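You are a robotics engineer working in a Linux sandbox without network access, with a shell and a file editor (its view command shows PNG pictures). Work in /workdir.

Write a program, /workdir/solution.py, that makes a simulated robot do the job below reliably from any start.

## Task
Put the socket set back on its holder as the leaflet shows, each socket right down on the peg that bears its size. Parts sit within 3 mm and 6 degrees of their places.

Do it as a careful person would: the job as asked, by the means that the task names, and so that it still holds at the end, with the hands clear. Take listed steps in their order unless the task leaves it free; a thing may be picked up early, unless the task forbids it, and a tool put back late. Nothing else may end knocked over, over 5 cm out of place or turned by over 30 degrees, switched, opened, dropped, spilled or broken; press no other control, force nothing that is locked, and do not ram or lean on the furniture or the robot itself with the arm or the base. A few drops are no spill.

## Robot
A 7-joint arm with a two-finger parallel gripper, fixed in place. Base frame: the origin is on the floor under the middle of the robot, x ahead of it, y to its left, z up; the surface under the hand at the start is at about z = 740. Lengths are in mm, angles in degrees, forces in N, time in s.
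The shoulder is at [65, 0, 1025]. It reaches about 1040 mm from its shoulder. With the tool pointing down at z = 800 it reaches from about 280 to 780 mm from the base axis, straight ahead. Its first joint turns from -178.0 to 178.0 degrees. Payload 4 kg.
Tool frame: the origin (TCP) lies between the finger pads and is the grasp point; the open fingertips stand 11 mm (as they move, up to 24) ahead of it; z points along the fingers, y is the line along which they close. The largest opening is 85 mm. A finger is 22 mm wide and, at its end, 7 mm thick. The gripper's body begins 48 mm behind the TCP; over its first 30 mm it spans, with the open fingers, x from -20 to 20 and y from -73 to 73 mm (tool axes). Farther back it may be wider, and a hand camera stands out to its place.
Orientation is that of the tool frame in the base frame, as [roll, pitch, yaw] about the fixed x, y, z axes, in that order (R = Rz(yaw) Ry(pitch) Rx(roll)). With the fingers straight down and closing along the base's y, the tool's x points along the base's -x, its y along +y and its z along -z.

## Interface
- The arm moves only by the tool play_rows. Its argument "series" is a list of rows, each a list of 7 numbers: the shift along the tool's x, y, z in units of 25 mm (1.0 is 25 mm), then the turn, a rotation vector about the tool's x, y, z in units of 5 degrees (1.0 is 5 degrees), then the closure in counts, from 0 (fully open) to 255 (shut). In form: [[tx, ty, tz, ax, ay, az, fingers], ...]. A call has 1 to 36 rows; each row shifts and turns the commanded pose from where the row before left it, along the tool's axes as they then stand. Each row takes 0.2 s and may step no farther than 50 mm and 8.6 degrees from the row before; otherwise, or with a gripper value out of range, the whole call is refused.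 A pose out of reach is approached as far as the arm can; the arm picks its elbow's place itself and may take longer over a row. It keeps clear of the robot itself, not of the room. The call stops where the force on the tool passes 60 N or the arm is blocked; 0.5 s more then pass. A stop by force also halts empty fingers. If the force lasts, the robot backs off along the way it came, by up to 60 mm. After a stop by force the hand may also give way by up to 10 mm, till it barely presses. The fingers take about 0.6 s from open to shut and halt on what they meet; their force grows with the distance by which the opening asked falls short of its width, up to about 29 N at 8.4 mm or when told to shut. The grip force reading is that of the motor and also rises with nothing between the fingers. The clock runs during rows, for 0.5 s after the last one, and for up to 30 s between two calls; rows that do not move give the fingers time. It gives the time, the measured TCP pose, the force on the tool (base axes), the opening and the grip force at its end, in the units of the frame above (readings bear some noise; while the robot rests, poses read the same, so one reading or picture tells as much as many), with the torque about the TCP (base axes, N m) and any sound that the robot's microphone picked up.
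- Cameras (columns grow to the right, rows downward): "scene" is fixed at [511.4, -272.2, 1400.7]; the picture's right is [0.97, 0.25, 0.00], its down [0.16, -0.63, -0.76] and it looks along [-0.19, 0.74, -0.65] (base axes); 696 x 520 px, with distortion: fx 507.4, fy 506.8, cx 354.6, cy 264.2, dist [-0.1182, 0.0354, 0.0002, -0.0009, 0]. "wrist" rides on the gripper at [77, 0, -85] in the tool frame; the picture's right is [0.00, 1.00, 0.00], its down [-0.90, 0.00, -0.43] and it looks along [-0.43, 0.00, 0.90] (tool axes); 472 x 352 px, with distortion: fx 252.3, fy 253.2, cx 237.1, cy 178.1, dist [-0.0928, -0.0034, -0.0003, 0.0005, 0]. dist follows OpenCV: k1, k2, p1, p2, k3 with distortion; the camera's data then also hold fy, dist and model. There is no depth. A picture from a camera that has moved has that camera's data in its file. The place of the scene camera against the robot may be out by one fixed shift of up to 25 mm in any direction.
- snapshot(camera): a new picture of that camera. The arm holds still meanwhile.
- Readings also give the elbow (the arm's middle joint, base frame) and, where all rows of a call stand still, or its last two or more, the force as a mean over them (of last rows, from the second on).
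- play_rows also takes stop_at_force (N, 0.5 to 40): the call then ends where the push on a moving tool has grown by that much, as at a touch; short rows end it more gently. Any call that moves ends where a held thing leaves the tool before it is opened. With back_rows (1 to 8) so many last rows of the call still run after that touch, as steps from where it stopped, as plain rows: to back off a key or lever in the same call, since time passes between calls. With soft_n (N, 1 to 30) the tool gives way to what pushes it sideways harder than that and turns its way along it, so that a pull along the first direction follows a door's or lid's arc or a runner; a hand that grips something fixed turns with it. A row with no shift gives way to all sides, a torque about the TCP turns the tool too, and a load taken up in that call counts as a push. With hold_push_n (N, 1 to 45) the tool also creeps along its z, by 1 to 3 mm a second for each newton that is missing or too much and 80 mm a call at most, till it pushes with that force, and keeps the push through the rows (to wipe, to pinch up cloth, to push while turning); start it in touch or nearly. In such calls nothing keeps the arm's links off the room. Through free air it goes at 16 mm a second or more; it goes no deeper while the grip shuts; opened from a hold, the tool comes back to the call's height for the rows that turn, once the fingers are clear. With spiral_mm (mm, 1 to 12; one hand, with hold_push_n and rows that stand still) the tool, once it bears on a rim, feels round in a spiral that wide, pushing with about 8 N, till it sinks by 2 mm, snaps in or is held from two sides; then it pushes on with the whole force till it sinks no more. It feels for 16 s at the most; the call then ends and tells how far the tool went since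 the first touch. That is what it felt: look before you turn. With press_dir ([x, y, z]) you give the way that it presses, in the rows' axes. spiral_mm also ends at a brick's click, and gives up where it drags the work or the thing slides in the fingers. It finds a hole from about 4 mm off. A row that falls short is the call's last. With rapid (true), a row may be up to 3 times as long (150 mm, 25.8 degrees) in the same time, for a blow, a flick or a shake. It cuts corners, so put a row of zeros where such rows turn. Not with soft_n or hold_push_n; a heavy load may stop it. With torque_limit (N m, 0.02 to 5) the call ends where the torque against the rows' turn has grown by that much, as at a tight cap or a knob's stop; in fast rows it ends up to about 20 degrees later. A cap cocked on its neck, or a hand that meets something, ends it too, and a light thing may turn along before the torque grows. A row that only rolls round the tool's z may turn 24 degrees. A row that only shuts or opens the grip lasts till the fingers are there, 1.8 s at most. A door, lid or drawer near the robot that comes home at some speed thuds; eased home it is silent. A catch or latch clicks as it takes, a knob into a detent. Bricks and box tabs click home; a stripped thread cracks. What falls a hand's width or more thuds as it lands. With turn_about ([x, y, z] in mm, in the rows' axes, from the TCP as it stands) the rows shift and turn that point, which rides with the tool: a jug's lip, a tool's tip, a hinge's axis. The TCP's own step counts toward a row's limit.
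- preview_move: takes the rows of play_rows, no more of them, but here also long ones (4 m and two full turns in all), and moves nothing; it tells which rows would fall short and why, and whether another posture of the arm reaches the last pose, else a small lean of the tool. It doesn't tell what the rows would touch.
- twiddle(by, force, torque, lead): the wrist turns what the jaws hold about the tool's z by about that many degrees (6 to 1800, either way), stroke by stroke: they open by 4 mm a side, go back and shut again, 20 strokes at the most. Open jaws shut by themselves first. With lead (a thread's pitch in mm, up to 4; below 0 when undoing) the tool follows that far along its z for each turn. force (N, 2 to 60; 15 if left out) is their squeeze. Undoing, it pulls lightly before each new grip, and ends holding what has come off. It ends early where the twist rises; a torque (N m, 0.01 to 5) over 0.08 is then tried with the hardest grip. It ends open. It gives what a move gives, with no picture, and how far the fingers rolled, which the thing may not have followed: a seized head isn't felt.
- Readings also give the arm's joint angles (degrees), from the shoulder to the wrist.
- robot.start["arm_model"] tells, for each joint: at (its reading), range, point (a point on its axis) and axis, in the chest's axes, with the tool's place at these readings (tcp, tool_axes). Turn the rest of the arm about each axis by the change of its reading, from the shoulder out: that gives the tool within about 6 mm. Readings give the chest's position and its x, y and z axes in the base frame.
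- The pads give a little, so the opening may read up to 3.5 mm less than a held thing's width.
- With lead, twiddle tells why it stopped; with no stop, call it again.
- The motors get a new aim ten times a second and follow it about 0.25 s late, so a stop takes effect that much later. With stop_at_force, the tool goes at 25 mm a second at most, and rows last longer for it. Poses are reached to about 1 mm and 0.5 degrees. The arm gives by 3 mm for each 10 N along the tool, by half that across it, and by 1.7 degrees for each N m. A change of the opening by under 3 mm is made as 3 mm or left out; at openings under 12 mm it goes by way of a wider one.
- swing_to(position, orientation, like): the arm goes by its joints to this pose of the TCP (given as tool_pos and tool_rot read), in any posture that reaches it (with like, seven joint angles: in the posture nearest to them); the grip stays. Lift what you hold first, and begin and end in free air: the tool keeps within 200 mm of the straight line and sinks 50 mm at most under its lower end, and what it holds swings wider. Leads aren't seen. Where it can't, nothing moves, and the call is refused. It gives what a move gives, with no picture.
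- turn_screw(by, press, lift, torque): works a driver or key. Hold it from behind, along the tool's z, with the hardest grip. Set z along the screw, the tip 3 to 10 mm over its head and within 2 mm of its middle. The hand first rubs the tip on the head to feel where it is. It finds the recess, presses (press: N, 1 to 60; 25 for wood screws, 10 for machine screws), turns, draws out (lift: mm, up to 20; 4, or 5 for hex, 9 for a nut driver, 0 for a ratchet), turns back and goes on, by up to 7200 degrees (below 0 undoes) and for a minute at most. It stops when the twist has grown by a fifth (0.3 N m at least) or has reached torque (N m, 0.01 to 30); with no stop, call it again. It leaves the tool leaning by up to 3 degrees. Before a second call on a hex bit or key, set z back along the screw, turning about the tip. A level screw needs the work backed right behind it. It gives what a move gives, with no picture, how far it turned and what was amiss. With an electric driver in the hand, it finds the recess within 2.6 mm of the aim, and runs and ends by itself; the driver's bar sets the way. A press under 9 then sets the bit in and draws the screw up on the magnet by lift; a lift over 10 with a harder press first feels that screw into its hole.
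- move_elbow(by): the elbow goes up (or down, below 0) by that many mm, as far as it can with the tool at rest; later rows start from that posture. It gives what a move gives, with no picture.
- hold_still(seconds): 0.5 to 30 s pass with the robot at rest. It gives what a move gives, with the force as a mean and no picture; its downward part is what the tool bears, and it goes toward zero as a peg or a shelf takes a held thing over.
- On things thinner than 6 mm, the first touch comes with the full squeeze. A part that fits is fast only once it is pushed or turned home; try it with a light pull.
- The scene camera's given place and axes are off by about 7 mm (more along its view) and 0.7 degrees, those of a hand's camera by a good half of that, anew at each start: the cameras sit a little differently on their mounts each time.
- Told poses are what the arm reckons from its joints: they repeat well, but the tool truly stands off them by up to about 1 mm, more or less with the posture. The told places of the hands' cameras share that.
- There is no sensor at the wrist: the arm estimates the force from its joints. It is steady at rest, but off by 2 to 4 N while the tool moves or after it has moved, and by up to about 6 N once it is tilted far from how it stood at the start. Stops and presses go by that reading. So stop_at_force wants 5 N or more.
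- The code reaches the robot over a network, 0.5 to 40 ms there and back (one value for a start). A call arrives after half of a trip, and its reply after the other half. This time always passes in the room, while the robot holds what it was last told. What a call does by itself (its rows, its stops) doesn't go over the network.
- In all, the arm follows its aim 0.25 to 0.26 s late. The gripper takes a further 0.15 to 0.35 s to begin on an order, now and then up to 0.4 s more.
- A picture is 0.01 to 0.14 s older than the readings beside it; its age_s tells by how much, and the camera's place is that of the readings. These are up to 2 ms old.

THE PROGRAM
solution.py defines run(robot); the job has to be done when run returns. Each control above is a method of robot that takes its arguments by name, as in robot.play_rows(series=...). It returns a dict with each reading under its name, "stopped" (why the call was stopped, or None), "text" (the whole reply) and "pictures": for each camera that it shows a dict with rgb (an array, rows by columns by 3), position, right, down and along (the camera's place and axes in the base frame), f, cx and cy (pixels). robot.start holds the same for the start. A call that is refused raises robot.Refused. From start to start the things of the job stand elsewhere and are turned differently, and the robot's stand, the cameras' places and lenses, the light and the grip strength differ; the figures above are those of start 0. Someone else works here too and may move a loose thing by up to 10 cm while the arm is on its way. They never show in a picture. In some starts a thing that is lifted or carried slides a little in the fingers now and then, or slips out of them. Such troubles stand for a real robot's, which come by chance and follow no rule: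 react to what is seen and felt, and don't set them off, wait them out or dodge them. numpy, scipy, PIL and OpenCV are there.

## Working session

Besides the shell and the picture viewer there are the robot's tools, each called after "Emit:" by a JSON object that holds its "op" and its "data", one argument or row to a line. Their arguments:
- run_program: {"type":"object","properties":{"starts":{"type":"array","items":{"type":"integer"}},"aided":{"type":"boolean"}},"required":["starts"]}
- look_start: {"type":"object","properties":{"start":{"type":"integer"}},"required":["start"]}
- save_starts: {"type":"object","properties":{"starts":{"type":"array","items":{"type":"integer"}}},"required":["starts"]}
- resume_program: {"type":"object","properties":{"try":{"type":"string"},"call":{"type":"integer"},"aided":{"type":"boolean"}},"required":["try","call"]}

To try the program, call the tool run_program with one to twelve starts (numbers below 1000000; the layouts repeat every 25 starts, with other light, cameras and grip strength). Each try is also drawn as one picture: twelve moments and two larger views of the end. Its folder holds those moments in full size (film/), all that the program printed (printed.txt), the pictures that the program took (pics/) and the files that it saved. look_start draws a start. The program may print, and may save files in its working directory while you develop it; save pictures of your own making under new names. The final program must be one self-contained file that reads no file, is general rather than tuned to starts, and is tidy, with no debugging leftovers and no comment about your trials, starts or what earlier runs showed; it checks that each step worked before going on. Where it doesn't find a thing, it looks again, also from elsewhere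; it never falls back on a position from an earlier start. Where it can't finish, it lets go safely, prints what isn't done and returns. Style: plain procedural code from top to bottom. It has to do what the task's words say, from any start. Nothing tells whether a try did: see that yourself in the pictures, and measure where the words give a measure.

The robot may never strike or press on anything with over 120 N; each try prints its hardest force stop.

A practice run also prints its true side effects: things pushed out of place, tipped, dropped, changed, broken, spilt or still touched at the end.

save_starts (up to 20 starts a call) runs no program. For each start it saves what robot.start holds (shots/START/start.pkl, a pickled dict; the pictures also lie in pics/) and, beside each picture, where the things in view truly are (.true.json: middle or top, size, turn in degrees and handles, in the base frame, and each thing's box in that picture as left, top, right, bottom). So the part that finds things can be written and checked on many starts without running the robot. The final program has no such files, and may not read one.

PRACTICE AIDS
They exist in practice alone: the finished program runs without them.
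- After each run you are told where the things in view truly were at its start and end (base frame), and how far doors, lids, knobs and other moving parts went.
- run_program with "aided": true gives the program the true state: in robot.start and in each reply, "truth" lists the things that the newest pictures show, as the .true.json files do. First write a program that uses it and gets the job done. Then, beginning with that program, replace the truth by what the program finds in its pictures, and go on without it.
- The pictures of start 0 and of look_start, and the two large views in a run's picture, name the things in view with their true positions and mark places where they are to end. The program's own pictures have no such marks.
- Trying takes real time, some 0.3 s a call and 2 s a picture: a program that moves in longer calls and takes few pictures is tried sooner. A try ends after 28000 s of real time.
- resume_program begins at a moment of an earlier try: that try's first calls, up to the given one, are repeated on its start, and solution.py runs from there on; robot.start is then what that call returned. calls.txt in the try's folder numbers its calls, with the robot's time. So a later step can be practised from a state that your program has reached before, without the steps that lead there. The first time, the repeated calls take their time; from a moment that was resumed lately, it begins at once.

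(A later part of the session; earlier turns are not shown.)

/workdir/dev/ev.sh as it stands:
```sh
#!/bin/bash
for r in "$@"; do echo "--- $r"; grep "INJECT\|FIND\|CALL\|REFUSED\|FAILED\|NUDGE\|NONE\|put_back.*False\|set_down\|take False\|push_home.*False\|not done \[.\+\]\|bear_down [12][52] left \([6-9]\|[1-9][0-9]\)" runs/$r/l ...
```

```bash
cd /workdir && cat src/00_head.py src/50_motion.py
```

```text
"""Puts the socket set back on its holder, in the order of the leaflet.

Lengths are in mm and angles in degrees. A pose is (position, rotation matrix) of the tool in the base frame.
The dict `job` carries the robot, its last reading and all that has been found so far.
"""
import functools
import itertools

import cv2
import numpy as np
from scipy.ndimage import maximum_filter1d
from scipy.optimize import least_squares, linear_sum_assignment
from scipy.sparse import csr_matrix
from scipy.sparse.csgraph import dijkstra
from scipy.spatial.transform import Rotation

# The arm and the hand.
SHOULDER = np.array([60.0, 0.0, 1025.0])
UPPER_ARM, FOREARM, WRIST_TO_TCP = 421.0, 314.4, 309.5
MAST = np.array([-73.0, 131.0])  # the stand's mast, from the shoulder
MOST_TURN = 88.0  # how far the first joint may turn towards the mast
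CAMERA_AT = np.array([77.0, 0.0, -85.0])
CAMERA_LEAN = 25.5
OPEN, SHUT = 85.0, 0.0
CARRY_STEP = 12.0  # how far a carried thing goes in a row

# The holder. Its frame begins at the back left peg; u runs along the rows and v towards the leaflet.
TABLE, PLATE, PEG_HEIGHT = 740.0, 752.0, 10.5
PLATE_U, PLATE_V = (-23.0, 327.0), (-195.5, 35.0)
PEG_U = (0.0, 37.3, 72.45, 109.45, 149.5, 194.3, 243.0, 296.9)
BACK_ROW, FRONT_ROW = 0.0, -66.4
PEGS = np.array([(u, v) for v in (BACK_ROW, FRONT_ROW) for u in PEG_U])
PEG_CORNERS = np.array([(a * half, b * half, z) for a in (-1, 1) for b in (-1, 1)
                        for half, z in ((6.18, 0.0), (6.18, 7.9), (4.18, 10.4))])
CRADLE_HEIGHT = 14.0
CRADLE_WALLS = np.array([(u, v) for ends, sides in (((9, 37), (-110, -152.5)), ((242, 269.5), (-115.5, -147)),
                                                     ((8, 32), (-160, -184)), ((148, 174), (-156, -188.5)))
                         for u in np.linspace(*ends, 8) for v in sides])

# The leaflet leans back from its lower edge.
LEAFLET_LEAN, LEAFLET_TOP, LEAFLET_WIDTH = 30.0, 1005.0, 420.0

# The stretch of bench that is searched, in the holder's frame, and the height allowed for other things on it.
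BENCH_LOW, BENCH_HIGH = np.array([-340.0, -380.0]), np.array([600.0, 240.0])
CLUTTER_HEIGHT = 60.0
GRAIN = 1.25

# The upright parts, in the leaflet's order: kind, peg, diameter, height and the width of the hexagon or square on top.
SQUARE = 12.7
SIZES = ((14, 22), (18, 26), (21, 30), (24, 34), (27, 38), (32, 44))
PARTS = {name: dict(zip(("kind", "peg", "width", "height", "drive"), figures)) for name, *figures in (
    ("75 mm extension", "extension", 1, 23, 75, 12.5),
    ("125 mm extension", "extension", 0, 23, 125, 12.5),
    *((f"deep {size} socket", "deep", 2 + i, width, 66, size) for i, (size, width) in enumerate(SIZES)),
    ("adaptor", "adaptor", 9, 23, 40, 9.5),
    ("plug socket", "plug", 8, 23, 64, 16),
    *((f"short {size} socket", "short", 10 + i, width, 38, size) for i, (size, width) in enumerate(SIZES)))}

# The two tools lie along their x, handle last: their rods (end, other end, radius), their place on the holder,
# the places where they may be gripped, and the colour channel in which the handle stands out, by how much.
TOOLS = {
    "ratchet": dict(rods=[((-110, 0, 0), (-110, 0, 19), 16.5), ((-93.5, 0, 13), (18.5, 0, 13), 6.7),
                          ((18.5, 0, 13), (121.5, 0, 13), 13), ((121.5, 0, 13), (126.5, 0, 13), 8)],
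                    home=(139.6, -131.3), grips=(-12, -24, -36, 0, 33, -50), channel=2, tint=0.36),
    "spinner": dict(rods=[((-79.5, 0, 14.3), (-16.5, 0, 14.3), 7), ((-16.5, 0, 14.3), (75.5, 0, 14.3), 14.3),
                          ((75.5, 0, 14.3), (80, 0, 14.3), 9)],
                    home=(91.3, -172.0), grips=(5, 20, 35), channel=0, tint=0.4)}
ORDER = [*PARTS, *TOOLS]

# The ways in which a fit may change a pose, and the least match of edges at which a thing counts as found.
SHIFT_X, SHIFT_Y, SHIFT_Z, SPIN = np.eye(7)[[0, 1, 2, 6]]
UP = np.array([0.0, 0.0, 1.0])
FOUND = 0.42


# ---------------------------------------------------------------- moving

def tool_pose(job):
    reading = job["reading"]
    return (np.array(reading["tool_pos"], float),
            Rotation.from_euler("xyz", reading["tool_rot"], degrees=True).as_matrix())


def between(start, end, share):
    shift, turn = difference(start, end)
    return start[0] + start[1] @ shift * share, start[1] @ Rotation.from_rotvec(turn * share, degrees=True).as_matrix()


def line(start, end, step=40.0):
    """The poses of a straight move, a row apart, without the first."""
    shift, turn = difference(start, end)
    count = int(np.ceil(max(np.linalg.norm(shift) / step, np.linalg.norm(turn) / 7.5, 1e-6)))
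    return [between(start, end, (i + 1) / count) for i in range(count)]


def play(job, poses, **options):
    """Plays one call's rows through the poses. Tells whether it ran without a stop."""
    closure = float(np.clip(round((OPEN - job["opening"]) * 255 / OPEN), 0, 255))
    rows = [[*map(float, shift / 25), *map(float, turn / 5), closure]
            for shift, turn in map(difference, [job["aim"]] + poses, poses)]
    try:
        job["reading"] = job["robot"].play_rows(series=rows, **options)
    except job["robot"].Refused:
        return False
    job["aim"] = tool_pose(job) if job["reading"]["stopped"] else poses[-1]
    return not job["reading"]["stopped"]


def follow(job, poses, opening=None, **options):
    """Goes through the poses in free air. Tells whether the hand came to the last one."""
    if opening is not None:
        job["opening"] = opening
    for first in range(0, len(poses), 36):
        if not play(job, poses[first:first + 36], **options):
            return False
        shift, turn = difference(job["aim"], tool_pose(job))
        if np.linalg.norm(shift) > 12 or np.linalg.norm(turn) > 4:
            job["aim"] = tool_pose(job)
            return False
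    job["aim"] = between(job["aim"], tool_pose(job), 0.25)
    return True


def move(job, pose, opening=None, step=40.0, **options):
    return follow(job, line(job["aim"], pose, step), opening, **options)


def set_fingers(job, opening):
    """Opens or shuts the hand where it is."""
    job["opening"] = opening
    if not play(job, [job["aim"]]):
        play(job, [job["aim"]])


def within_reach(pose):
    """The pose, drawn towards the robot or pushed away from it as far as the elbow and the wrist need."""
    wrist = wrist_of(pose)
    radius = np.hypot(*wrist[:2])
    folded, stretched, upright = np.sqrt(np.maximum(
        np.array([268.0, 724.0, FOREARM]) ** 2 - (wrist[2] - np.array([0, 0, UPPER_ARM])) ** 2, 50 ** 2))
    allowed = np.clip(radius, max(folded, upright + 30), stretched)
    joints = posture((pose[0] + at_height(wrist[:2], 0) * (allowed / radius - 1), pose[1]))
    joints[5] = min(joints[5], 112.9)
    return pose_of(joints)


def column(pose, rise):
    """A pose and those straight above it, as far as the arm can keep to that."""
    return [pose] + [within_reach(raised(pose, by)) for by in np.linspace(0, rise, 1 + int(np.ceil(rise / 40)))[1:]]


def through(corners, step):
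    """The poses of straight moves from corner to corner, without the first."""
    return [pose for a, b in itertools.pairwise(corners) for pose in line(a, b, step)]


def joint_steps(start, end, step):
    """Postures from one to another, at most `step` apart in each joint, without the first."""
    return np.linspace(start, end, 2 + int(abs(end - start).max() / step))[1:]


def joints_now(job):
    return np.array(job["reading"]["joint angles"], float)


def swing(job, joints):
    """Goes by the joints to a posture in free air, or by rows where that is refused. Tells whether it came there."""
    goal = pose_of(joints)
    try:
        job["reading"] = job["robot"].swing_to(
            position=goal[0].tolist(), like=joints.tolist(),
            orientation=Rotation.from_matrix(goal[1]).as_euler("xyz", degrees=True).tolist())
    except job["robot"].Refused:
        return follow(job, through([job["aim"], *map(pose_of, joint_steps(joints_now(job), joints, 6))], 30))
    job["aim"] = tool_pose(job) if job["reading"]["stopped"] else goal
    return not job["reading"]["stopped"]


def route(job, goal, opening):
    """The columns of poses over the hand and over a goal, high enough to swing from the one to the other."""
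    points = hand_points(round(max(job["reading"]["opening"], opening) / 5) * 5)[::2]
    obstacles, start, floor = posts(job), job["aim"], ceiling(job)
    twist = joints_now(job) - posture(start)
    level, best, best_room = min(start[0][2], goal[0][2]), None, -np.inf
    while best is None or (best_room < 12 and level < 1130):
        up, down = (column(pose, max(0.0, level - pose[0][2])) for pose in (start, goal))
        across = [up[-1], *map(pose_of, joint_steps(posture(up[-1]) + twist, posture(down[-1]), 4))]
        room = min(min(clearance(job, spots, obstacles), spots[:, 2].min() - floor + 14)
                   for spots in (placed(points, pose) for pose in across))
        if room > best_room + 1:
            best, best_room = (up, down), room
        level += np.clip(14 - room, 10, 40)
    return best


def travel(job, goal, opening):
    """Takes the empty hand straight up as far as needed, across above all things and straight down to a pose.

    The way across is made by the joints, which keeps the elbow up and the wrist away from its stops.
    """
    up, down = route(job, goal, opening)
    if (len(up) > 1 or opening != job["opening"]) and not follow(job, through(up, 38) or up, opening):
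        return False
    if not all(swing(job, joints) for joints in joint_steps(joints_now(job), posture(down[-1]), 50)):
        return False
    return len(down) == 1 or follow(job, through(down[::-1], 38))


def cheapest_path(places, hazard):
    """The rows and columns of the path through a grid of places, from the middle of its first row to the middle of its
    last, that gathers the least hazard."""
    cells = np.arange(hazard.size).reshape(hazard.shape)
    a, b = np.concatenate([np.reshape(pair, (2, -1)) for pair in (
        (cells[:-1], cells[1:]), (cells[:, :-1], cells[:, 1:]),
        (cells[:-1, :-1], cells[1:, 1:]), (cells[:-1, 1:], cells[1:, :-1]))], 1)
    places = places.reshape(-1, 3)
    cost = (np.linalg.norm(places[a] - places[b], axis=1) + 1) * np.maximum(hazard.flat[a], hazard.flat[b])
    first, last = cells[[0, -1], cells.shape[1] // 2]
    _, towards_last = dijkstra(csr_matrix((cost, (a, b)), (cells.size,) * 2), False, last, return_predecessors=True)
    path = [first]
    while path[-1] != last:
        path.append(towards_last[path[-1]])
    return np.unravel_index(path, hazard.shape)


def low_way(job, goal, margin):
    """Poses that take the held thing from above where it is to above a goal, and a posture near each.

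    What falls from a height bounces and rolls, so the way keeps low, goes round things rather than over them and
    stays away from the bench's edges.
    """
    start, lowest, obstacles = job["aim"], headroom(job, margin), posts(job)
    body = placed(body_points(job["held"]), job["grip"])
    points = np.concatenate([hand_points(round(job["width"])), body])
    sweep = [start, *map(pose_of, joint_steps(joints_now(job), posture(goal), 10))]
    postures = np.linspace(joints_now(job), posture(goal), 3 + len(through(sweep, CARRY_STEP)))
    direct = [start, *map(pose_of, postures[1:-1]), goal]
    aside = CARRY_STEP * np.arange(-18, 19)[:, None] * heading(bearing(goal[0] - start[0]) + 90)
    places, hazard = [], []
    for position, rotation in direct:
        row, offsets = position[:2] + aside, points @ rotation.T
        levels = (np.maximum(read_map(job, lowest, row[:, None] + offsets[:, :2]), TABLE) - offsets[:, 2]).max(1)
        places.append(at_height(row, levels))
        drop = levels + (body @ rotation[2]).min() - floor_at(job, row)
        hazard.append(1 + np.clip(drop / 8 - 2.5, 0, None) ** 1.5 + on_plate(job, row)
                      + np.clip(1.5 - room_at(row, obstacles[obstacles[:, 3] > TABLE + 37]) / 50, 0, None)
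                      + np.clip(5 - inset(job, row, "whole") / 20, 0, None)
                      + 30 * np.array([joint_room((place, rotation)) < -2 for place in places[-1]]))
    rows, columns = cheapest_path(np.array(places), np.array(hazard))
    path = np.array(places)[rows, columns]
    path[:, 2] = maximum_filter1d(path[:, 2], 3)
    return [within_reach((place, direct[row][1])) for place, row in zip(path, rows)], postures[rows]


def haul(job, goal):
    """Carries the held thing steadily to a pose of the tool. Tells whether it came there.

    A hand that leans far goes by its joints, since rows would wind up its wrist. That is less exact, and a long tool
    may droop, so both are given a wider margin.
    """
    leaning = max(job["aim"][1][2, 2], goal[1][2, 2]) > -0.93
    way, postures = low_way(job, goal, 18 if leaning or job["held"] in TOOLS else 8)
    up, down = (column(pose, max(0.0, above[0][2] - pose[0][2])) for pose, above in ((job["aim"], way[0]),
                                                                                     (goal, way[-1])))
    if not leaning:
        return follow(job, through(up + way[1:-1] + down[::-1], 1.5 * CARRY_STEP))
    stops = [*map(posture_near, way[2:-2:2], postures[2:-2:2]), posture(down[-1])]
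    return (follow(job, through(up, 1.5 * CARRY_STEP)) and all(swing(job, stop) for stop in stops)
            and follow(job, through(down[::-1], 1.5 * CARRY_STEP)))


def back_off(job, by=70.0):
    """Goes straight up, as far as the arm can of that."""
    follow(job, through(column(job["aim"], by), 20))


def bear_down(job, tool, force, pivot=None, steer=0.6, beyond=2.0):
    """Lowers the hand towards a pose in short steps, until it pushes with `force` or is `beyond` the pose, and eases
    off again. Gives how far above the pose the hand came to rest.

    Under load the arm yields sideways, so each step steers it back. With a pivot, the hand rocks about the vertical
    through it while the way down is hard.
    """
    at_rest, last, rocked = np.array(job["reading"]["ft_force"]), np.inf, 0
    for _ in range(26):
        off, push = tool_pose(job)[0] - tool[0], job["reading"]["ft_force"] - at_rest
        stuck, last = last - off[2] < 0.3, off[2]
        rock = pivot is not None and stuck and push[2] > 8 and off[2] > 1.5 and rocked < 4
        if off[2] < -beyond or (stuck and push[2] > force - 1.5 and not rock):
            break
        down = np.clip((force - push[2]) / 2, 0, 3)
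        aim = job["aim"][0] + np.r_[push[:2] / 8 - steer * off[:2], -down], tool[1]
        rocked += rock
        rocking = [turned(aim, pivot, side * (1 + 1.5 * rocked)) for side in (1, 1, 0, -1, -1)] if rock else []
        if not play(job, rocking + [aim]):
            break
    left = tool_pose(job)[0][2] - tool[0][2]
    move(job, (tool_pose(job)[0], tool[1]), step=8)
    return left


def look_out(job, turn):
    """Brings the hand high over the bench at a bearing from the robot, with the elbow up."""
    if job["aim"][0][2] < 1085:
        back_off(job, 1090 - job["aim"][0][2])
    swing(job, posture((at_height(SHOULDER[:2] + 430 * heading(turn), 1110), hand(turn, 25))))


def snapshot(job):
    view = prepared(job["robot"].snapshot(camera="wrist")["pictures"]["wrist"])
    return with_edges(corrected(view, job["mount"]), job["reading"]["opening"])


def look_at(job, target, distance, lean=0.0, side=0.0):
    """Takes a picture of a point from this far. The line of sight leans by `lean`, and comes from the far side of
    the point as the robot sees it, turned by about `side`."""
    obstacles, points = posts(job), hand_points(OPEN)[::2]
    best, best_cost = None, np.inf
    for turn, tilt in itertools.product(sorted(range(-150, 151, 15), key=lambda a: abs(a - side)), range(-10, 46, 5)):
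        off_axis = lean - CAMERA_LEAN + tilt
        cost = abs(off_axis) / 6 + abs(turn - side) / (4 if lean else 12)
        if not -21 <= off_axis <= 13 or cost >= best_cost:
            continue
        rotation = hand(outwards(target) + turn, tilt)
        back = at_height(heading(lean)[1] * heading(outwards(target) + turn), heading(lean)[0])
        wanted = target + distance * back - rotation @ CAMERA_AT
        rise = max(0.0, ceiling(job) - placed(points, (wanted, rotation))[:, 2].min())
        for extra in (0, 20, 40, 70, 100):
            pose = within_reach((wanted + back / back[2] * (rise + extra), rotation))
            if joint_room(pose) > 0 and clearance(job, placed(points, pose), obstacles) > 14:
                cost += (rise + extra) / 4 + np.linalg.norm(np.cross(pose[0] - wanted, back)) / 1.5
                if cost < best_cost:
                    best, best_cost = pose, cost
                break
    if best is not None:
        travel(job, best, OPEN)
    return snapshot(job)


def look_from(job, target, distance, lean, direction):
    """Takes a picture of a point from the side that lies in a direction of the base frame."""
    side = wrap(direction - outwards(target))
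    return look_at(job, target, distance, *((lean, side) if abs(side) < 100 else (-lean, wrap(side - 180))))
```

```bash
cd /workdir && cat src/55_look.py src/60_grasp.py
```

```text
# ---------------------------------------------------------------- looking for things

def view_from_above(job, place, distance=350, lean=0.0, side=0.0):
    """A picture of a place on the bench, given in the holder's frame."""
    return look_at(job, at_height(from_frame(job["holder"], place), TABLE), distance, lean, side)


def scan_bench(job, shift=0.0):
    return [view_from_above(job, (u + shift, v - shift / 2))
            for i, u in enumerate((-230, -85, 60, 205, 350, 495)) for v in (-310, -150, 30)[::(-1) ** i]]


def locate_holder(job):
    """Finds the holder roughly: from the room's camera, else by looking round from high up."""
    frame = spot_holder(prepared(job["robot"].start["pictures"]["scene"]))
    if frame is None:
        frame = spot_holder(prepared(job["robot"].snapshot(camera="scene")["pictures"]["scene"]))
    for turn in np.arange(5) * 35 - 30:
        if frame is not None:
            break
        look_out(job, turn)
        frame = spot_holder(snapshot(job))
    return frame


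def find_missing(job, views, fallen):
    """Notes where the things are that have no known place, as far as the views show them."""
    for name in set(TOOLS) - set(job["places"]):
        pose = find_tool(job, views, name)
        if pose is not None:
            job["places"][name] = pose
    names = [name for name in PARTS if name not in job["places"]]
    if names:
        job["places"].update(find_parts(job, views, names, fallen))


def survey(job):
    """Measures the hand camera's mount, the holder and the bench, and finds the things. Tells whether it could."""
    look_out(job, outwards(job["aim"][0]))
    job["holder"] = locate_holder(job)
    if job["holder"] is None:
        return False
    job["leaflet"] = np.r_[from_frame(job["holder"], [150, 70]), job["holder"][2]], 350
    views = []
    for shift in (0, 50):
        for side, lean, distance in ((45, 25, 330), (120, 20, 300), (-120, 20, 300), (-45, 0, 300)):
            views.append(view_from_above(job, (150 + shift, -50 - shift), distance, lean, side))
        views += scan_bench(job, shift)
        fit = next(filter(None, (calibrate(views, depth * np.eye(6)[2]) for depth in (0, 15, -15))), None)
        if fit is not None:
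            job["holder"] = fit[1]
            true_views = [corrected(view, fit[0]) for view in views]
            if map_bench(job, true_views):
                job["mount"] = fit[0]
                find_missing(job, true_views, False)
                return True
    return False


def still_there(job, views, name):
    """Tells whether the views leave it likely that a thing is where it was last seen."""
    pose = job["places"][name]
    showing = views_of(views, top_of(name, pose), 3)
    if not showing:
        return True
    if stands(name, pose):
        return fit_standing(job, showing, name, pose, 2.4)[1] > 0.25
    return search(showing, name, pose, [2 * SHIFT_X, 2 * SHIFT_Y], 5)[1] > 0.25


def take_stock(job, near=None, views=()):
    """Looks round a point and over the whole bench for the things that are not where they were."""
    views = list(views)
    if near is not None:
        views += [view_from_above(job, np.clip(into_frame(job["holder"], near) + step, BENCH_LOW + 60,
                                               BENCH_HIGH - [60, 180]), 290)
                  for step in ((0, 0), (90, 60), (90, -100), (-90, -100), (-90, 60))]
    job["scans"] += 1
    views += scan_bench(job, 35 * (job["scans"] % 3 - 1))
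    for name in set(job["places"]) - job["done"]:
        if not still_there(job, views, name):
            del job["places"][name]
    find_missing(job, views, True)


def square_scores(views, pose):
    """How clearly the rim of the square at the bottom of a socket shows, for each of the three ways it can lie."""
    scores = []
    for turn in (0, 60, 120):
        rotation = pose[1] @ rot_z(turn)
        inner, rim = (placed(polygon(4, width, 12, 8)[0], (pose[0], rotation)) for width in (10.4, 12.7))
        directions = polygon(4, 10.4, 12, 8)[1] @ rotation.T
        scores.append(np.mean([np.nan_to_num(edge_strength(view, inner, directions) + np.mean(
            sample(view, view["tones"], rim) - sample(view, view["tones"], inner), -1)) for view in views]))
    return np.array(scores)


def measure_standing(job, name):
    """Close views of a standing part and its exact pose, which is None if that part does not stand there."""
    pose = job["places"][name]
    views = [look_at(job, top_of(name, pose), 135, 25, side) for side in (45, -45)]
    pose, score = fit_standing(job, views, name, pose, 5, 9)
    if on_plate(job, pose[0]):
        pose, _ = search(views, name, pose, [3 * SHIFT_X, 3 * SHIFT_Y, 10 * SHIFT_Z], (7, 7, 11))
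        pose, score = fit_standing(job, views, name, pose, 2)
    if score < 0.5 * FOUND:
        return views, None
    views.append(look_at(job, top_of(name, pose), 120, 0, -30))
    place, floor = pose[0][:2], top_of(name, pose)[2] - PARTS[name]["height"]
    expected = name, 180 * (pose[1][2, 2] < 0)
    rivals = {(other, 0) for other in set(PARTS) - job["done"]
              if abs(PARTS[other]["height"] - PARTS[name]["height"]) < 13} | {(name, 180 * is_socket(name)), expected}
    fits = {(other, tip): fit_standing(job, views, other, resting(other, place, floor, 0, tip), 1.6)
            for other, tip in rivals}
    other, tip = max(fits, key=lambda rival: fits[rival][1] + 0.08 * (rival == expected))
    pose, score = fits[other, tip]
    if score < job["bar"]:
        return views, None
    if other != name:
        job["places"][other] = pose
        return views, None
    for scale in (1, 0.4):
        pose, _ = search(views, name, pose, [0.6 * scale * SHIFT_X, 0.6 * scale * SHIFT_Y, 4 * scale * SPIN], 5)
    if tip or not is_socket(name):
        return views, pose
    for side in (15, 60, -75):
        views.append(look_at(job, top_of(name, pose), 120, 0, side))
        scores = square_scores(views[2:], pose)
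        if np.diff(np.sort(scores))[-1] > 0.35:
            break
    return views, (pose[0], pose[1] @ rot_z(60 * scores.argmax()))


def reversed_part(name, pose):
    """The pose of a part that lies in the same place, end for end."""
    return composed(pose, (PARTS[name]["height"] * UP, rot_y(180)))


def figures_score(views, name, pose):
    """How clearly a socket's size is written near its top, in white on black or in black on chrome."""
    kind, _, width, height, _ = PARTS[name].values()
    low, high, sign = (height - 15, height - 6, 1) if kind == "deep" else (height - 15.5, height - 7, -1)
    normals = at_height(heading(np.arange(0, 360, 4)), 0)
    bands = np.linspace([low - 6, low, high + 1], [low - 1.5, high, high + 3.5], 8, axis=1)
    points = placed(width / 2 * normals[:, None, None] + bands[..., None] * UP, pose)
    marks = []
    for view in views:
        below, on, above = sign * sample(view, view["tones"], points).mean((2, 3)).T
        facing = normals @ pose[1].T @ unit(view["position"] - middle_of(name, pose)) > 0.55
        marks.append(np.where(facing, np.clip(on - np.maximum(below, above), 0, 0.4), np.nan))
    marks = np.array(marks)[:, np.isfinite(marks).sum(0) > 1]
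    return np.nanmedian(marks, 0).sum() if marks.size else 0.0


def ends_score(views, name, pose):
    """How clearly the hexagon and the square of a lying socket show at the ends where the pose has them."""
    height, score = PARTS[name]["height"], 0.0
    for top in (True, False):
        points, directions = end_contour(name, top)
        turns = [pose[1] @ rot_z(turn) for turn in np.linspace(0, 60 if top else 90, 9)[1:]]
        facing = [view for view in views
                  if unit(view["position"] - placed(height * top * UP, pose)) @ pose[1][:, 2] * (2 * top - 1) > 0.3]
        score += max(sum(np.nan_to_num(edge_strength(view, placed(points, (pose[0], turn)), directions @ turn.T)).mean()
                         for view in facing) for turn in turns)
    return score


def measure_lying(job, name):
    """Close views of a lying thing and its exact pose, which is None if it does not lie there."""
    pose = job["places"][name]
    middle, along = middle_of(name, pose), long_axis(name, pose)
    if name in TOOLS:
        views = [look_at(job, middle + shift * along, 190, lean, side)
                 for shift, lean, side in ((-50, 20, 60), (0, 0, 0), (50, 20, -60))]
    else:
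        views = [look_from(job, middle, 150, lean, bearing(along) + side)
                 for lean, side in ((40, 0), (25, 90), (40, 180), (25, 270))]
    rolled, _ = search(views, name, pose, [20 * shift_along(unit(np.cross(UP, along)))], 21)
    turns = range(0, 360, 360 if name in TOOLS else 90 if is_stubby(name) else 180)
    pose, score = max((settle_lying(job, views, name, middle_of(name, rolled)[:2], bearing(along) + turn, 6)
                       for turn in turns), key=lambda fit: fit[1])
    if score < job["bar"]:
        return views, None
    if is_socket(name):
        pose = max(pose, reversed_part(name, pose),
                   key=lambda each: ends_score(views, name, each) + figures_score(views, name, each) / 2)
    return views, pose


def measure(job, name):
    return (measure_standing if stands(name, job["places"][name]) else measure_lying)(job, name)


def inspect(job, name):
    """Measures a thing from close by and checks those round it and along its way. Tells whether it was found.

    The thing has to be somewhere, so each fresh search is content with a weaker match.
    """
    for share in np.linspace(1, 0.6, 6):
        job["bar"] = share * FOUND
        if name not in job["places"]:
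            take_stock(job)
            continue
        views, pose = measure(job, name)
        if pose is None:
            take_stock(job, job["places"].pop(name)[0], views)
            continue
        job["places"][name] = pose
        aims = (pose[0] + 2 * home(job, name)[0]) / 3, middle_of(name, pose)
        wide = [look_at(job, aim, 300) for aim in aims]
        moved = [other for other, place in job["places"].items()
                 if other not in job["done"] and np.linalg.norm(place[0] - aims, axis=1).min() < 220
                 and not still_there(job, wide if other == name else wide + views, other)]
        if moved:
            take_stock(job, job["places"][moved[0]][0], wide)
        if job["places"].get(name) is pose:
            return True
    return False


# ---------------------------------------------------------------- choosing grips and places

def width_at(name, along):
    """A thing's greatest diameter under a pad, at this place along its length."""
    axis = 0 if name in TOOLS else 2
    return max(2 * radius for a, b, radius in rods(name) if a[axis] - 13 < along < b[axis] + 13)


def grips(name, pose):
    """How a thing may go between the pads, best first: (point in its own frame, width, the hand's yaws)."""
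    lengthwise = bearing(long_axis(name, pose)) + np.array([0, 180])
    if name in TOOLS:
        return [(np.array([x, 0, 14.0]), width_at(name, x), lengthwise) for x in TOOLS[name]["grips"]]
    kind, _, _, height, _ = PARTS[name].values()
    if stands(name, pose):
        z = {"extension": height - 35, "adaptor": 21}.get(kind, height - 13 if pose[1][2, 2] > 0 else 13)
        return [(z * UP, width_at(name, z), bearing(pose[1][:, 0]) + np.arange(0, 360, 7.5))]
    across = [(z * UP, width_at(name, z), lengthwise) for z in height * np.array([0.58, 0.75, 0.4, 0.2, 1, 0])]
    aside = unit(np.cross(UP, pose[1][:, 2])) @ pose[1] * (rods(name)[-1][2] + 4)
    by_the_ends = [(height / 2 * UP + share * aside, height, lengthwise + 90) for share in (0, 0.5, -0.5, 1, -1)]
    return across + by_the_ends * (height < OPEN - 8)


def pinch(point, rotation, width):
    """The pose of the tool that has a point well between the ends of the pads, when these are `width` apart."""
    return point - rotation[:, 2] * (tip_ahead(width) - 11), rotation


def pose_cost(job, pose, openings, obstacles, rock=0.0, pivot=None):
    """What speaks against bringing the hand down to a pose, and rocking it a little there; inf if it can't be done.

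    The margins are wider while a grip is planned than once the thing is in the hand.
    """
    slack = 2.0 if job["held"] else 0.0
    room, tilt = min(joint_room(pose), joint_room(raised(pose, 50))), yaw_and_tilt(pose[1])[1]
    if room < -slack or abs(tilt) > 71 + slack or abs(pose[1][2, 1]) > 0.1:
        return np.inf
    poses = [turned(pose, pivot, angle) for angle in (-rock, rock)] if rock else [pose]
    gap = min(clearance(job, placed(hand_points(round(opening)), each), obstacles)
              for each in poses for opening in openings)
    if gap < 1.2 - slack / 2:
        return np.inf
    return 24 / min(gap, 10) + max(0, 12 - room) / 3 + max(0, abs(posture(pose)[6]) - 80) / 20 + abs(tilt) / 16


def tried_before(job, tool):
    """How often the hand has gone for a thing in much this pose."""
    return sum(np.linalg.norm(tool[0] - other[0]) < 10 and np.trace(tool[1].T @ other[1]) > 2.85
               for other in job["tried"])


def grasps(job, name, tilt, purpose):
    """The ways to take a thing where it is with the hand at a tilt, as (cost, tool pose, width, opening).

    A thin part that is to be laid down is taken with the corners of the pads, so that it meets the bench first.
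    """
    pose, obstacles, options = job["places"][name], posts(job, name), []
    own = np.array(posts_of(name, pose), np.float32)
    aside = np.sign(tilt) * max(0.0, 17 - PARTS[name]["width"] / 2) if purpose == "lie" and stands(name, pose) else 0
    for rank, (point, width, yaws) in enumerate(grips(name, pose)):
        palm = hand_points(round(width))
        palm = palm[palm[:, 2] < -45]
        for yaw in yaws:
            rotation = hand(yaw, tilt)
            between_pads = placed(point, pose) - at_height(aside * heading(yaw), 0)
            for penalty, margin, lift in ((0, 7, 0), (3, 4, 0), (4, 6, 3), (6, 4, 3), (9, 2.5, 4.5), (9, 5, 6.5)):
                tool = pinch(between_pads + lift * UP, rotation, width)
                opening = min(width + 2 * margin, OPEN)
                cost = pose_cost(job, tool, (opening, width), obstacles)
                if cost < np.inf and clearance(job, placed(palm, tool), own) > 2:
                    options.append((cost + penalty + 1.5 * rank + 8 * tried_before(job, tool), tool, width, opening))
                if cost < 8 or joint_room(tool) < 0:
                    break
    return sorted(options, key=lambda option: option[0])


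def home(job, name, turn=0):
    """The pose in which a thing sits right on the holder."""
    place = TOOLS[name]["home"] if name in TOOLS else PEGS[PARTS[name]["peg"]]
    return at_height(from_frame(job["holder"], place), PLATE), rot_z(job["holder"][2] + turn)


def free_spots(job, name, near):
    """A few places on the open bench, well within reach and away from its edges, with the most room round them."""
    places, obstacles = job["bench"]["grid"][::5, ::5].reshape(-1, 2), posts(job, name)
    places = places[(inset(job, places) > 35) & (inset(job, places, "whole") > 65)]
    room = np.min([inset(job, places) + 25, inset(job, places, "whole") - 25, room_at(places, obstacles)], 0)
    worth = (np.minimum(room, 100) - np.maximum(abs(np.linalg.norm(places - SHOULDER[:2], axis=1) - 510) - 70, 0) / 2
             - np.linalg.norm(places - near[:2], axis=1) / 20)
    spots = []
    for place in places[np.argsort(-worth)]:
        if len(spots) < 8 and all(np.linalg.norm(place - spot) > 55 for spot in spots):
            spots.append(place)
    return spots


def goals(job, name, grip, purpose, spots):
    """Where a thing that is held at `grip` may go: to its "home", or to "stand" or "lie" on one of the spots."""
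    if purpose == "home":
        return [home(job, name, turn) for turn in range(0, 90 if name in TOOLS else 360, 90)]
    x, y, z = long_axis(name, grip)
    if abs(y) > 0.5:
        tilt = 0
    else:
        tilt = wrap(90 - bearing([x, -z])) if purpose == "stand" else wrap(-bearing([x, -z]) - 15, 180) + 15
    poses = []
    for spot, turn in itertools.product(spots, range(-120, 121, 30)):
        rotation = hand(outwards(spot) + turn, tilt) @ grip[1]
        level = resting(name, spot, TABLE, 0, 90 * (purpose == "lie" and name in PARTS))
        pose = middle_of(name, level) - middle_of(name, (0, rotation)), rotation
        if (purpose == "lie" or rotation[2, 2] > 0.99) and inset(job, placed(body_points(name), pose)).min() > 15:
            poses.append(pose)
    return poses


def righting_cost(job, name, pose, obstacles):
    """What speaks against taking a lying part with the fingers leaning towards its foot, as standing it up needs."""
    point, width, (to_top, to_foot) = grips(name, pose)[0]
    return min(pose_cost(job, pinch(placed(point, pose) + 10 * UP, rotation, width), (width + 14,), obstacles)
               for rotation in (hand(to_foot, 42), hand(to_top, -42)))


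def best_goal(job, name, grip, width, purpose, spots=()):
    """(cost, goal) for the best of a held thing's goals; the cost is inf if the hand can bring it to none."""
    best, obstacles = (np.inf, None), posts(job, name)
    rock = 5 * (purpose == "home" and name in PARTS)
    for goal in goals(job, name, grip, purpose, spots):
        cost = pose_cost(job, composed(goal, inverse(grip)), (width + 7,), obstacles, rock, goal[0])
        if purpose != "home" and cost < best[0]:
            gap = room_at(placed(body_points(name), goal), obstacles).min()
            cost += 200 / min(gap, 80) - 2.5 if gap > 15 else np.inf
        if purpose == "lie" and name in PARTS and cost < best[0]:
            cost += righting_cost(job, name, goal, obstacles) / 2
        if cost < best[0]:
            best = cost, goal
    return best


def plan_grasp(job, name, purpose):
    """The best (tool pose, width, opening) for taking a thing so that the purpose can be served, or None."""
    best, best_cost, spots = None, np.inf, free_spots(job, name, job["places"][name][0])
    for tilt in (0, 5, 10, -10, 15, 20, -20, 28, -28, 35, -35, 42, 55, 62):
        for cost, tool, width, opening in grasps(job, name, tilt, purpose)[:48]:
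            if cost + 2.4 >= best_cost:
                break
            cost += best_goal(job, name, composed(inverse(tool), job["places"][name]), width, purpose, spots)[0]
            if cost < best_cost:
                best, best_cost = (tool, width, opening), cost
        if best_cost < 6.5 + abs(tilt) / 8:
            break
    return best


def press_opening(job, name):
    """The opening at which both fingertips bear on a thing: shut, but spread onto the rim of a wide hexagon."""
    return PARTS[name]["width"] - 16 if stands(name, job["places"][name]) and PARTS[name]["drive"] > 16 else SHUT


def press_pose(job, name, point, stroke=0 * UP):
    """The best pose in which the fingertips bear on a point of a thing and can go on by a stroke, or None."""
    opening, obstacles, options = press_opening(job, name), posts(job, name), []
    for turn, tilt in itertools.product(range(-180, 180, 15), (0, 5, 10, 20, 30)):
        rotation = hand(yaw_and_tilt(job["aim"][1])[0] + turn, tilt)
        tool = point - rotation[:, 2] * tip_ahead(opening) + 11 * heading(tilt)[1] * UP, rotation
        cost = max(pose_cost(job, (tool[0] + share * stroke, rotation), (opening,), obstacles) for share in (0, 1))
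        options.append((cost + abs(turn) / 30 + tilt, tool))
    cost, tool = min(options, key=lambda option: option[0])
    return tool if cost < np.inf else None


def shifted_cost(job, name, shift):
    """The cost of the best grasp on a thing once it has slid by a shift; inf if there is none, or if it can't."""
    pose, obstacles = job["places"][name], posts(job, name)
    body = placed(body_points(name), pose)
    body = body[body[:, 2] > body[:, 2].min() + 4]
    gaps = [clearance(job, body + share * shift, obstacles) for share in np.linspace(0, 1, 7)]
    if min(gaps) < min(gaps[0], 1) - 1:
        return np.inf
    then = dict(job, places={**job["places"], name: (pose[0] + shift, pose[1])})
    return min((option[0] for tilt in (0, 20, -20, 35, -35) for option in grasps(then, name, tilt, "stand")),
               default=np.inf)


def plan_nudge(job, name):
    """The tool pose and the stroke with which a fingertip draws a hemmed-in thing towards where it can be taken.

    A round thing rolls under the finger and goes half as far, so strokes across it are kept short.
    """
    pose = job["places"][name]
    middle = middle_of(name, pose)[:2]
    x, y, _, top = min(posts_of(name, pose), key=lambda post: np.linalg.norm(post[:2] - middle) - post[3] / 9)
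    along = rot_z(bearing(long_axis(name, pose)))
    for far in (8, 16, 28, 45):
        shifts = at_height(far * heading(np.arange(0, 360, 45)), 0)
        costs = [shifted_cost(job, name, along @ shift) for shift in shifts]
        for shift in shifts[np.argsort(costs)[:np.isfinite(costs).sum()]]:
            rolled = shift * [0, name != "ratchet" and not stands(name, pose), 0]
            share = min(1.3, 8 / max(abs(rolled[1]), 1))
            stroke = along @ (shift + rolled) * share
            for back in (0.5, 0.2):
                tool = press_pose(job, name, [x, y, top] - along @ rolled * share * back, stroke)
                if tool is not None:
                    return tool, stroke
    return None


# ---------------------------------------------------------------- taking and carrying things

def holding(job):
    return abs(job["reading"]["opening"] - job["width"] + 0.5) < 3.5


def let_go(job, opening):
    set_fingers(job, min(opening, OPEN))
    job["held"] = None
    back_off(job, 45)


def seen_in_hand(job):
    """Where the hand's camera shows the top of the held part: how far, across its sight, from where it should be."""
    name, view, tool = job["held"], snapshot(job), tool_pose(job)
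    pose = start = composed(tool, job["grip"])
    across = np.cross(tool[1][:, 1], unit(top_of(name, pose) - view["position"]))
    for scale in (1, 0.15):
        pose, _ = search([view], name, pose, [9 * scale * shift_along(across), 5 * scale * SPIN,
                                              (0.5 + scale) * shift_along(tool[1][:, 1])], (19, 3, 5))
    return (pose[0] - start[0]) @ across


def take(job, name, tool, width, opening):
    """Grips a thing at a planned pose. Tells whether it is in the hand."""
    pose = job["places"][name]
    job["tried"].append(tool)
    above = max(top for _, _, _, top in posts_of(name, pose)) - tool[0][2] + 45
    if not travel(job, raised(tool, above), opening):
        back_off(job)
        return False
    if not still_there(job, [snapshot(job)], name):
        return False
    if not move(job, tool, step=10, stop_at_force=12):
        back_off(job)
        return False
    set_fingers(job, SHUT)
    if abs(job["reading"]["opening"] - width + 0.5) > (3.5 if name in TOOLS or stands(name, pose) else 6):
        let_go(job, opening)
        return False
    job.update(held=name, grip=composed(inverse(tool_pose(job)), pose), width=job["reading"]["opening"] + 0.5,
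               spots=free_spots(job, name, pose[0]))
    del job["places"][name]
    return True


def nudge(job, name):
    """Draws a thing a little way out from among others with a fingertip. Tells whether there was a way to try."""
    plan = plan_nudge(job, name)
    if plan is None:
        return False
    tool, stroke = plan
    if travel(job, raised(tool, 30), press_opening(job, name)):
        if move(job, raised(tool, 6), step=5, stop_at_force=8) and bear_down(job, tool, 5, beyond=9) > -8:
            start = job["aim"]
            play(job, [start] * 3 + line(start, (start[0] + stroke, start[1]), 2.5), hold_push_n=7)
            job["aim"] = tool_pose(job)
            job["places"][name] = job["places"][name][0] + stroke / 2, job["places"][name][1]
    back_off(job, 45)
    return True


def kept(job):
    """Tells whether the thing is still in the hand. If it has slipped out, it is looked for once it lies still."""
    if holding(job):
        return True
    job["held"] = None
    job["reading"] = job["robot"].hold_still(seconds=3)
    take_stock(job, tool_pose(job)[0])
    return False


def carry(job, goal, above):
    """Brings the held thing over a goal. Tells whether it came there."""
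    for _ in range(2):
        arrived = haul(job, raised(composed(goal, inverse(job["grip"])), above))
        if not kept(job) or arrived:
            return job["held"] is not None
        back_off(job, 40)
    return False
```

```bash
cd /workdir && dev/ev.sh 029_start12 | head -120
```

```text
--- 029_start12
[82|165] INJECT 75ext at uv [42,17] z 823
[140|244]   FIND 75ext [464,514,778] axis 0/90 true ([465,516,778],-160,0)
[140|244] carry CARRY FAILED uv [469,-332]
[374|538] INJECT deep 21 at uv [242,77] z 825
[432|615]   FIND deep 21 [747,396,755] axis 106/0 true ([747,397,755],-163,90)
[432|615] carry CARRY FAILED uv [502,-347]
[461|679] plan_grasp stand NONE
[475|702] set_down lie q [17,57,-3,59,3,64,-2]
[537|793] set_down stand q [-6,57,-2,115,56,-64,-6]
[599|874] measure deep 24 2 views NONE
[658|959]   FIND deep 24 [119,648,773] axis 0/90 true ([118,649,773],-24,0)
[791|1140] INJECT deep 32 at uv [398,-50] z 822
[797|1156]   CALL  3  3: TOUCH [0.1,0.6,-3] at [226,531,814] open 42.8 []
[801|1162] set_down stand q [74,43,3,78,-3,59,-58]
[809|1176] measure deep 32 2 views NONE
[865|1254]   FIND deep 32 [244,535,762] axis 9/0 true ([245,535,762],-81,90)
[926|1364] set_down stand q [46,52,-2,124,56,-58,-3]
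[1004|1469] INJECT adaptor at uv [-97,-167] z 794
[1062|1550]   FIND adaptor [192,470,760] axis 0/90 true ([192,471,760],49,0)
[1062|1550] carry CARRY FAILED uv [502,-347]
[1185|1714] INJECT short 14 at uv [284,-76] z 808
[1247|1810]   FIND short 14 [572,287,763] axis -33/0 true ([573,287,763],55,90)
[1247|1810] carry CARRY FAILED uv [422,-329]
[1270|1858] measure short 14 4 views NONE
[1329|1940]   FIND short 14 NONE true ([573,287,763],55,90)
[1374|2007]   FIND short 14 [573,286,764] axis -37/9 true ([573,287,763],55,90)
[1397|2055] measure short 14 4 views NONE
[1459|2152]   FIND short 14 [572,286,763] axis -33/0 true ([573,287,763],55,90)
[1489|2218] plan_grasp stand NONE
[1492|2239] take False opening 48.4 q [26,45,0,85,-8,42,36]
[1519|2294] measure short 14 4 views NONE
[1575|2371]   FIND short 14 [417,245,763] axis -46/0 true ([573,287,763],55,90)
[1589|2399] measure short 14 4 views NONE
[1650|2489]   FIND short 14 [572,287,763] axis -38/0 true ([573,287,763],55,90)
[1675|2537] plan_grasp stand NONE
[1693|2592] set_down lie q [57,52,-28,77,26,58,-78]
[1764|2710] set_down stand q [57,54,1,120,56,-60,-6]
[1842|2814] INJECT short 18 at uv [160,-77] z 809
[1903|2906]   FIND short 18 [447,324,771] axis 0/90 true ([448,325,771],-108,0)
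[1903|2906] carry CARRY FAILED uv [423,-329]
[1977|3013] INJECT short 21 at uv [311,-98] z 807
[2036|3095]   FIND short 21 [569,193,755] axis -45/0 true ([570,194,755],-135,90)
[2036|3095] carry CARRY FAILED uv [469,-332]
[2118|3226] set_down stand q [56,54,2,121,56,-60,-5]
[2197|3332] INJECT short 24 at uv [-89,-68] z 796
[2199|3333]   CALL  36  18: LEFT;  [0.6,2.4,-2.5] at [300,384,812] open 0 []
[2260|3426]   FIND short 24 NONE true ([307,533,757],-137,90)
[2260|3426] carry CARRY FAILED uv [501,-347]
[2309|3510]   FIND short 24 [307,532,757] axis -49/0 true ([307,533,757],-137,90)
[2379|3633] set_down stand q [88,55,-2,115,-56,-57,11]
[2459|3742] INJECT short 27 at uv [298,-79] z 814
[2517|3822]   FIND short 27 [546,239,771] axis 0/90 true ([547,240,771],-134,0)
[2517|3822] carry CARRY FAILED uv [468,-331]
[2653|4021] INJECT ratchet at uv [128,-131] z 813
[2713|4106]   FIND ratchet NONE true None
[2713|4106] carry CARRY FAILED uv [502,-348]
[2762|4183]   FIND ratchet [388,320,775] axis -46/2 true None
[2830|4265] set_down lie q [89,46,28,85,-24,52,-10]
[2899|4376] INJECT spinner at uv [157,-242] z 797
[2966|4486]   FIND spinner [324,203,753] axis -43/0 true None
[2966|4486] carry CARRY FAILED uv [468,-331]
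```

```bash
cd /workdir && dev/ev.sh 029_start24 | head -130; tail -5 runs/029_start24/printed.txt; tail -5 runs/029_start12/printed.txt
```

```text
--- 029_start24
[241|355] INJECT deep 18 at uv [41,-138] z 840
[300|441]   FIND deep 18 [232,448,757] axis -8/13 true ([231,447,760],-87,103)
[300|441] carry CARRY FAILED uv [464,-323]
[363|549] set_down stand q [68,53,-4,116,57,-60,-8]
[454|662] INJECT deep 21 at uv [324,2] z 835
[513|746]   FIND deep 21 [608,351,755] axis 122/0 true ([607,352,755],-147,90)
[513|746] carry CARRY FAILED uv [523,-360]
[568|833] set_down stand q [50,56,2,118,-56,-66,4]
[647|942] INJECT deep 24 at uv [-49,-97] z 836
[701|1014]   FIND deep 24 [229,618,773] axis 0/90 true ([228,617,773],67,0)
[701|1014] carry CARRY FAILED uv [430,-308]
[786|1130] INJECT deep 27 at uv [231,-46] z 836
[846|1217]   FIND deep 27 [493,443,771] axis -27/0 true ([491,442,771],-117,90)
[846|1217] carry CARRY FAILED uv [463,-323]
[913|1317] set_down stand q [84,47,-2,121,-1,-51,2]
[922|1333] measure deep 27 2 views NONE
[979|1414]   FIND deep 27 [107,657,759] axis 84/0 true ([105,657,759],-5,90)
[1033|1500] set_down stand q [61,60,-2,68,-57,58,-65]
[1116|1618] INJECT deep 32 at uv [446,-249] z 823
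[1118|1619]   CALL  36  25: LEFT;  [0.3,0.6,7.3] at [500,330,841] open 0 []
[1172|1698]   FIND deep 32 [601,331,762] axis 84/0 true ([598,331,762],-5,90)
[1172|1698]   FIND short 18 [636,333,759] axis 0/90 true ([635,334,759],130,0)
[1172|1698] carry CARRY FAILED uv [430,-308]
[1202|1762] plan_grasp stand NONE
[1216|1796] set_down lie q [18,34,-1,108,1,38,63]
[1279|1898] set_down stand q [5,46,-4,126,56,-48,-6]
[1353|1985] push_home deep 32 False true-est [-1.2,0.3,0] yaw 2 tilt 0
[1491|2151] INJECT plug at uv [-36,-100] z 833
[1550|2239]   FIND plug [226,586,772] axis 0/90 true ([225,586,772],42,0)
[1550|2239] carry CARRY FAILED uv [464,-324]
[1742|2472] INJECT short 21 at uv [284,-94] z 810
[1744|2473]   CALL  20  17: LEFT;  [1.3,-1.2,0.8] at [420,462,814] open 0 []
[1802|2558]   FIND short 21 [256,467,767] axis 77/0 true ([255,467,767],-14,90)
[1802|2558] carry CARRY FAILED uv [523,-361]
[1826|2604] plan_grasp stand NONE
[1840|2647] set_down lie q [40,39,27,104,-25,43,-38]
[1911|2759] set_down stand q [4,60,-3,111,56,-63,-6]
[1987|2854] plan_grasp home NONE
[2002|2897] set_down stand q [38,46,14,81,-7,52,-56]
[2130|3064] INJECT short 32 at uv [67,-166] z 815
[2184|3134]   FIND short 32 [260,466,771] axis 0/90 true ([258,466,771],-119,0)
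[2184|3134] carry CARRY FAILED uv [431,-308]
[2264|3263] INJECT ratchet at uv [128,-131] z 812
[2324|3355]   FIND ratchet [354,442,768] axis -47/-2 true None
[2324|3355] carry CARRY FAILED uv [464,-323]
[2378|3422]   CALL  3  3: TOUCH [2.5,-0.3,-2] at [136,584,776] open 13.4 []
[2382|3427] set_down lie q [91,52,19,69,-18,64,-18]
[2478|3551] set_down lie q [92,53,20,69,-18,62,-17]
[2577|3677] set_down lie q [72,50,-23,78,22,56,-47]
[2676|3810] set_down lie q [90,54,20,66,-18,63,-16]
[2771|3935] set_down lie q [72,49,-24,80,22,55,-48]
[2872|4076] set_down lie q [72,47,-24,84,23,52,-50]
[2971|4212] set_down lie q [89,56,19,62,-18,66,-17]
[3075|4364] set_down lie q [92,52,20,72,-19,60,-17]
[3075|4364] put_back ratchet False
[3135|4450] check_holder not done ['ratchet']
[3242|4604] set_down lie q [92,52,20,71,-17,59,-17]
[3356|4741] set_down lie q [26,65,-1,44,1,98,-0]
[3474|4887] set_down lie q [18,58,1,61,-11,87,-19]
[3589|5028] set_down lie q [27,62,0,50,-0,94,0]
[3689|5164] set_down lie q [72,47,-24,85,21,53,-49]
[3807|5311] set_down lie q [17,59,-0,59,-10,88,-19]
The socket set is back on its holder.
The socket set is back on its holder.
```

```bash
cd /workdir && awk -F'[[|]' '$2>=2320 && $2<=2690' runs/029_start24/log.txt | grep -v "haul HAUL" | cut -c1-220 | head -100
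```

```text
[2324|3355]   FIND ratchet [354.0, 442.0, 768.0] axis -47/-2 true None
[2324|3355] take_stock done
[2324|3355] carry CARRY FAILED uv [464.0, -323.0]
[2334|3374] measure_lying ratchet off home [-1.9, 3.1] z 761.0 yaw -1.8
[2334|3374] measure ratchet 3 views [354.0, 442.0, 774.0] axis -47/-2 
[2339|3380] plan_grasp home tilt 0 q [87.0, 0.0, 47.0, 75.0] width 13.4 open 27.4 gap 10.2
[2345|3392] take True opening 14.1 q [56.0, 47.0, -2.0, 87.0, 2.0, 47.0, 74.0]
[2352|3399] bear_down 8 left 9.4 xy [-0.6, -0.0] tilt -2 held
[2358|3403] bear_down 8 left 9.4 xy [-0.2, 0.4] tilt -2 held
[2364|3407] bear_down 8 left 9.1 xy [0.2, -0.1] tilt -2 held
[2370|3412] bear_down 8 left 9.4 xy [-1.2, 0.9] tilt -2 held
[2376|3416] bear_down 8 left 9.2 xy [0.2, 0.1] tilt -2 held
[2378|3422]   CALL play_rows 3 stopped in row 3: the force on the tool changed by as much as was asked; the commanded pose now lies on the row's line, as far along as the tool got [2.5, -0.3, -2.0] at [136.0, 584.0, 776.
[2380|3425] bear_down 5 left 8.8 xy [0.1, 0.1] tilt -2 held
[2382|3427] set_down lie q [91.0, 52.0, 19.0, 69.0, -18.0, 64.0, -18.0]
[2392|3444] measure_lying ratchet off home [-253.3, -62.8] z 740.0 yaw -81.6
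[2392|3444] measure ratchet 3 views [130.0, 574.0, 753.0] axis -127/0 
[2397|3450] plan_grasp home tilt 0 q [74.0, -0.0, 52.0, -29.0] width 13.4 open 25.4 gap 6.4
[2402|3460] take True opening 13.4 q [82.0, 54.0, 0.0, 74.0, 0.0, 52.0, -29.0]
[2411|3473] bear_down 8 left 1.2 xy [0.4, -0.4] tilt -0 held
[2422|3488] measure_lying ratchet off home [0.8, -0.3] z 755.6 yaw -0.2
[2422|3488] measure ratchet 3 views [354.0, 438.0, 769.0] axis -45/-1 
[2427|3494] plan_grasp home tilt 0 q [87.0, 0.0, 46.0, 76.0] width 13.4 open 27.4 gap 7.4
[2433|3509] take True opening 13.4 q [57.0, 47.0, -3.0, 87.0, 3.0, 46.0, 74.0]
[2441|3516] bear_down 8 left 4.1 xy [0.2, 0.6] tilt -1 held
[2448|3522] bear_down 8 left 4.0 xy [-0.3, 0.3] tilt -1 held
[2456|3528] bear_down 8 left 4.0 xy [-0.2, -0.5] tilt -1 held
[2463|3533] bear_down 8 left 7.7 xy [-0.7, 1.1] tilt -1 held
[2470|3538] bear_down 8 left 4.7 xy [0.1, -0.4] tilt -1 held
[2476|3548] bear_down 5 left 3.7 xy [0.1, 0.1] tilt -1 held
[2478|3551] set_down lie q [92.0, 53.0, 20.0, 69.0, -18.0, 62.0, -17.0]
[2488|3567] measure_lying ratchet off home [-254.8, -62.5] z 740.0 yaw -81.7
[2488|3567] measure ratchet 3 views [129.0, 575.0, 753.0] axis -127/0 
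[2493|3574] plan_grasp home tilt 0 q [71.0, 0.0, 54.0, -29.0] width 13.4 open 25.4 gap 6.4
[2498|3584] take True opening 13.4 q [82.0, 55.0, 1.0, 71.0, -1.0, 54.0, -28.0]
[2507|3596] bear_down 8 left 1.4 xy [-0.2, -0.1] tilt 0 held
[2518|3612] measure_lying ratchet off home [-0.4, -0.7] z 755.7 yaw 0.0
[2518|3612] measure ratchet 3 views [353.0, 438.0, 769.0] axis -45/-1 
[2523|3618] plan_grasp home tilt 0 q [88.0, -0.0, 45.0, -103.0] width 13.4 open 27.4 gap 7.1
[2530|3634] take True opening 13.4 q [58.0, 46.0, 2.0, 88.0, -1.0, 45.0, -102.0]
[2540|3643] bear_down 8 left 3.8 xy [0.0, 0.4] tilt 1 held
[2548|3649] bear_down 8 left 3.8 xy [-0.4, -0.1] tilt 1 held
[2555|3654] bear_down 8 left 3.7 xy [-0.4, 0.2] tilt 1 held
[2562|3659] bear_down 8 left 7.5 xy [-0.7, 1.3] tilt 1 held
[2570|3665] bear_down 8 left 4.3 xy [0.1, -0.3] tilt 1 held
[2575|3675] bear_down 5 left 3.5 xy [0.1, -0.2] tilt 1 held
[2577|3677] set_down lie q [72.0, 50.0, -23.0, 78.0, 22.0, 56.0, -47.0]
[2588|3696] measure_lying ratchet off home [-254.1, -63.0] z 740.0 yaw 98.5
[2588|3696] measure ratchet 3 views [129.0, 574.0, 753.0] axis 53/0 
[2593|3702] plan_grasp home tilt 0 q [79.0, -0.0, 49.0, -30.0] width 13.4 open 25.4 gap 6.4
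[2598|3712] take True opening 13.4 q [84.0, 52.0, 0.0, 79.0, -1.0, 49.0, -30.0]
[2608|3725] bear_down 8 left 1.7 xy [-0.1, -0.1] tilt 0 held
[2622|3749] measure_lying ratchet off home [-0.4, 0.0] z 755.7 yaw -0.2
[2622|3749] measure ratchet 3 views [353.0, 439.0, 769.0] axis -45/-1 
[2627|3754] plan_grasp home tilt 0 q [87.0, 0.0, 46.0, 75.0] width 13.4 open 27.4 gap 7.7
[2633|3769] take True opening 13.4 q [58.0, 48.0, -3.0, 86.0, 3.0, 47.0, 72.0]
[2641|3776] bear_down 8 left 5.5 xy [0.9, 0.1] tilt -1 held
[2648|3782] bear_down 8 left 5.6 xy [-0.4, 0.3] tilt -1 held
[2655|3787] bear_down 8 left 5.5 xy [0.3, -0.0] tilt -1 held
[2662|3792] bear_down 8 left 8.0 xy [-1.1, 0.7] tilt -1 held
[2669|3797] bear_down 8 left 5.5 xy [0.5, -0.3] tilt -1 held
[2674|3807] bear_down 5 left 4.1 xy [0.1, -0.0] tilt -1 held
[2676|3810] set_down lie q [90.0, 54.0, 20.0, 66.0, -18.0, 63.0, -16.0]
[2686|3826] measure_lying ratchet off home [-254.1, -62.7] z 740.0 yaw -81.8
[2686|3826] measure ratchet 3 views [129.0, 574.0, 753.0] axis -127/0 
```

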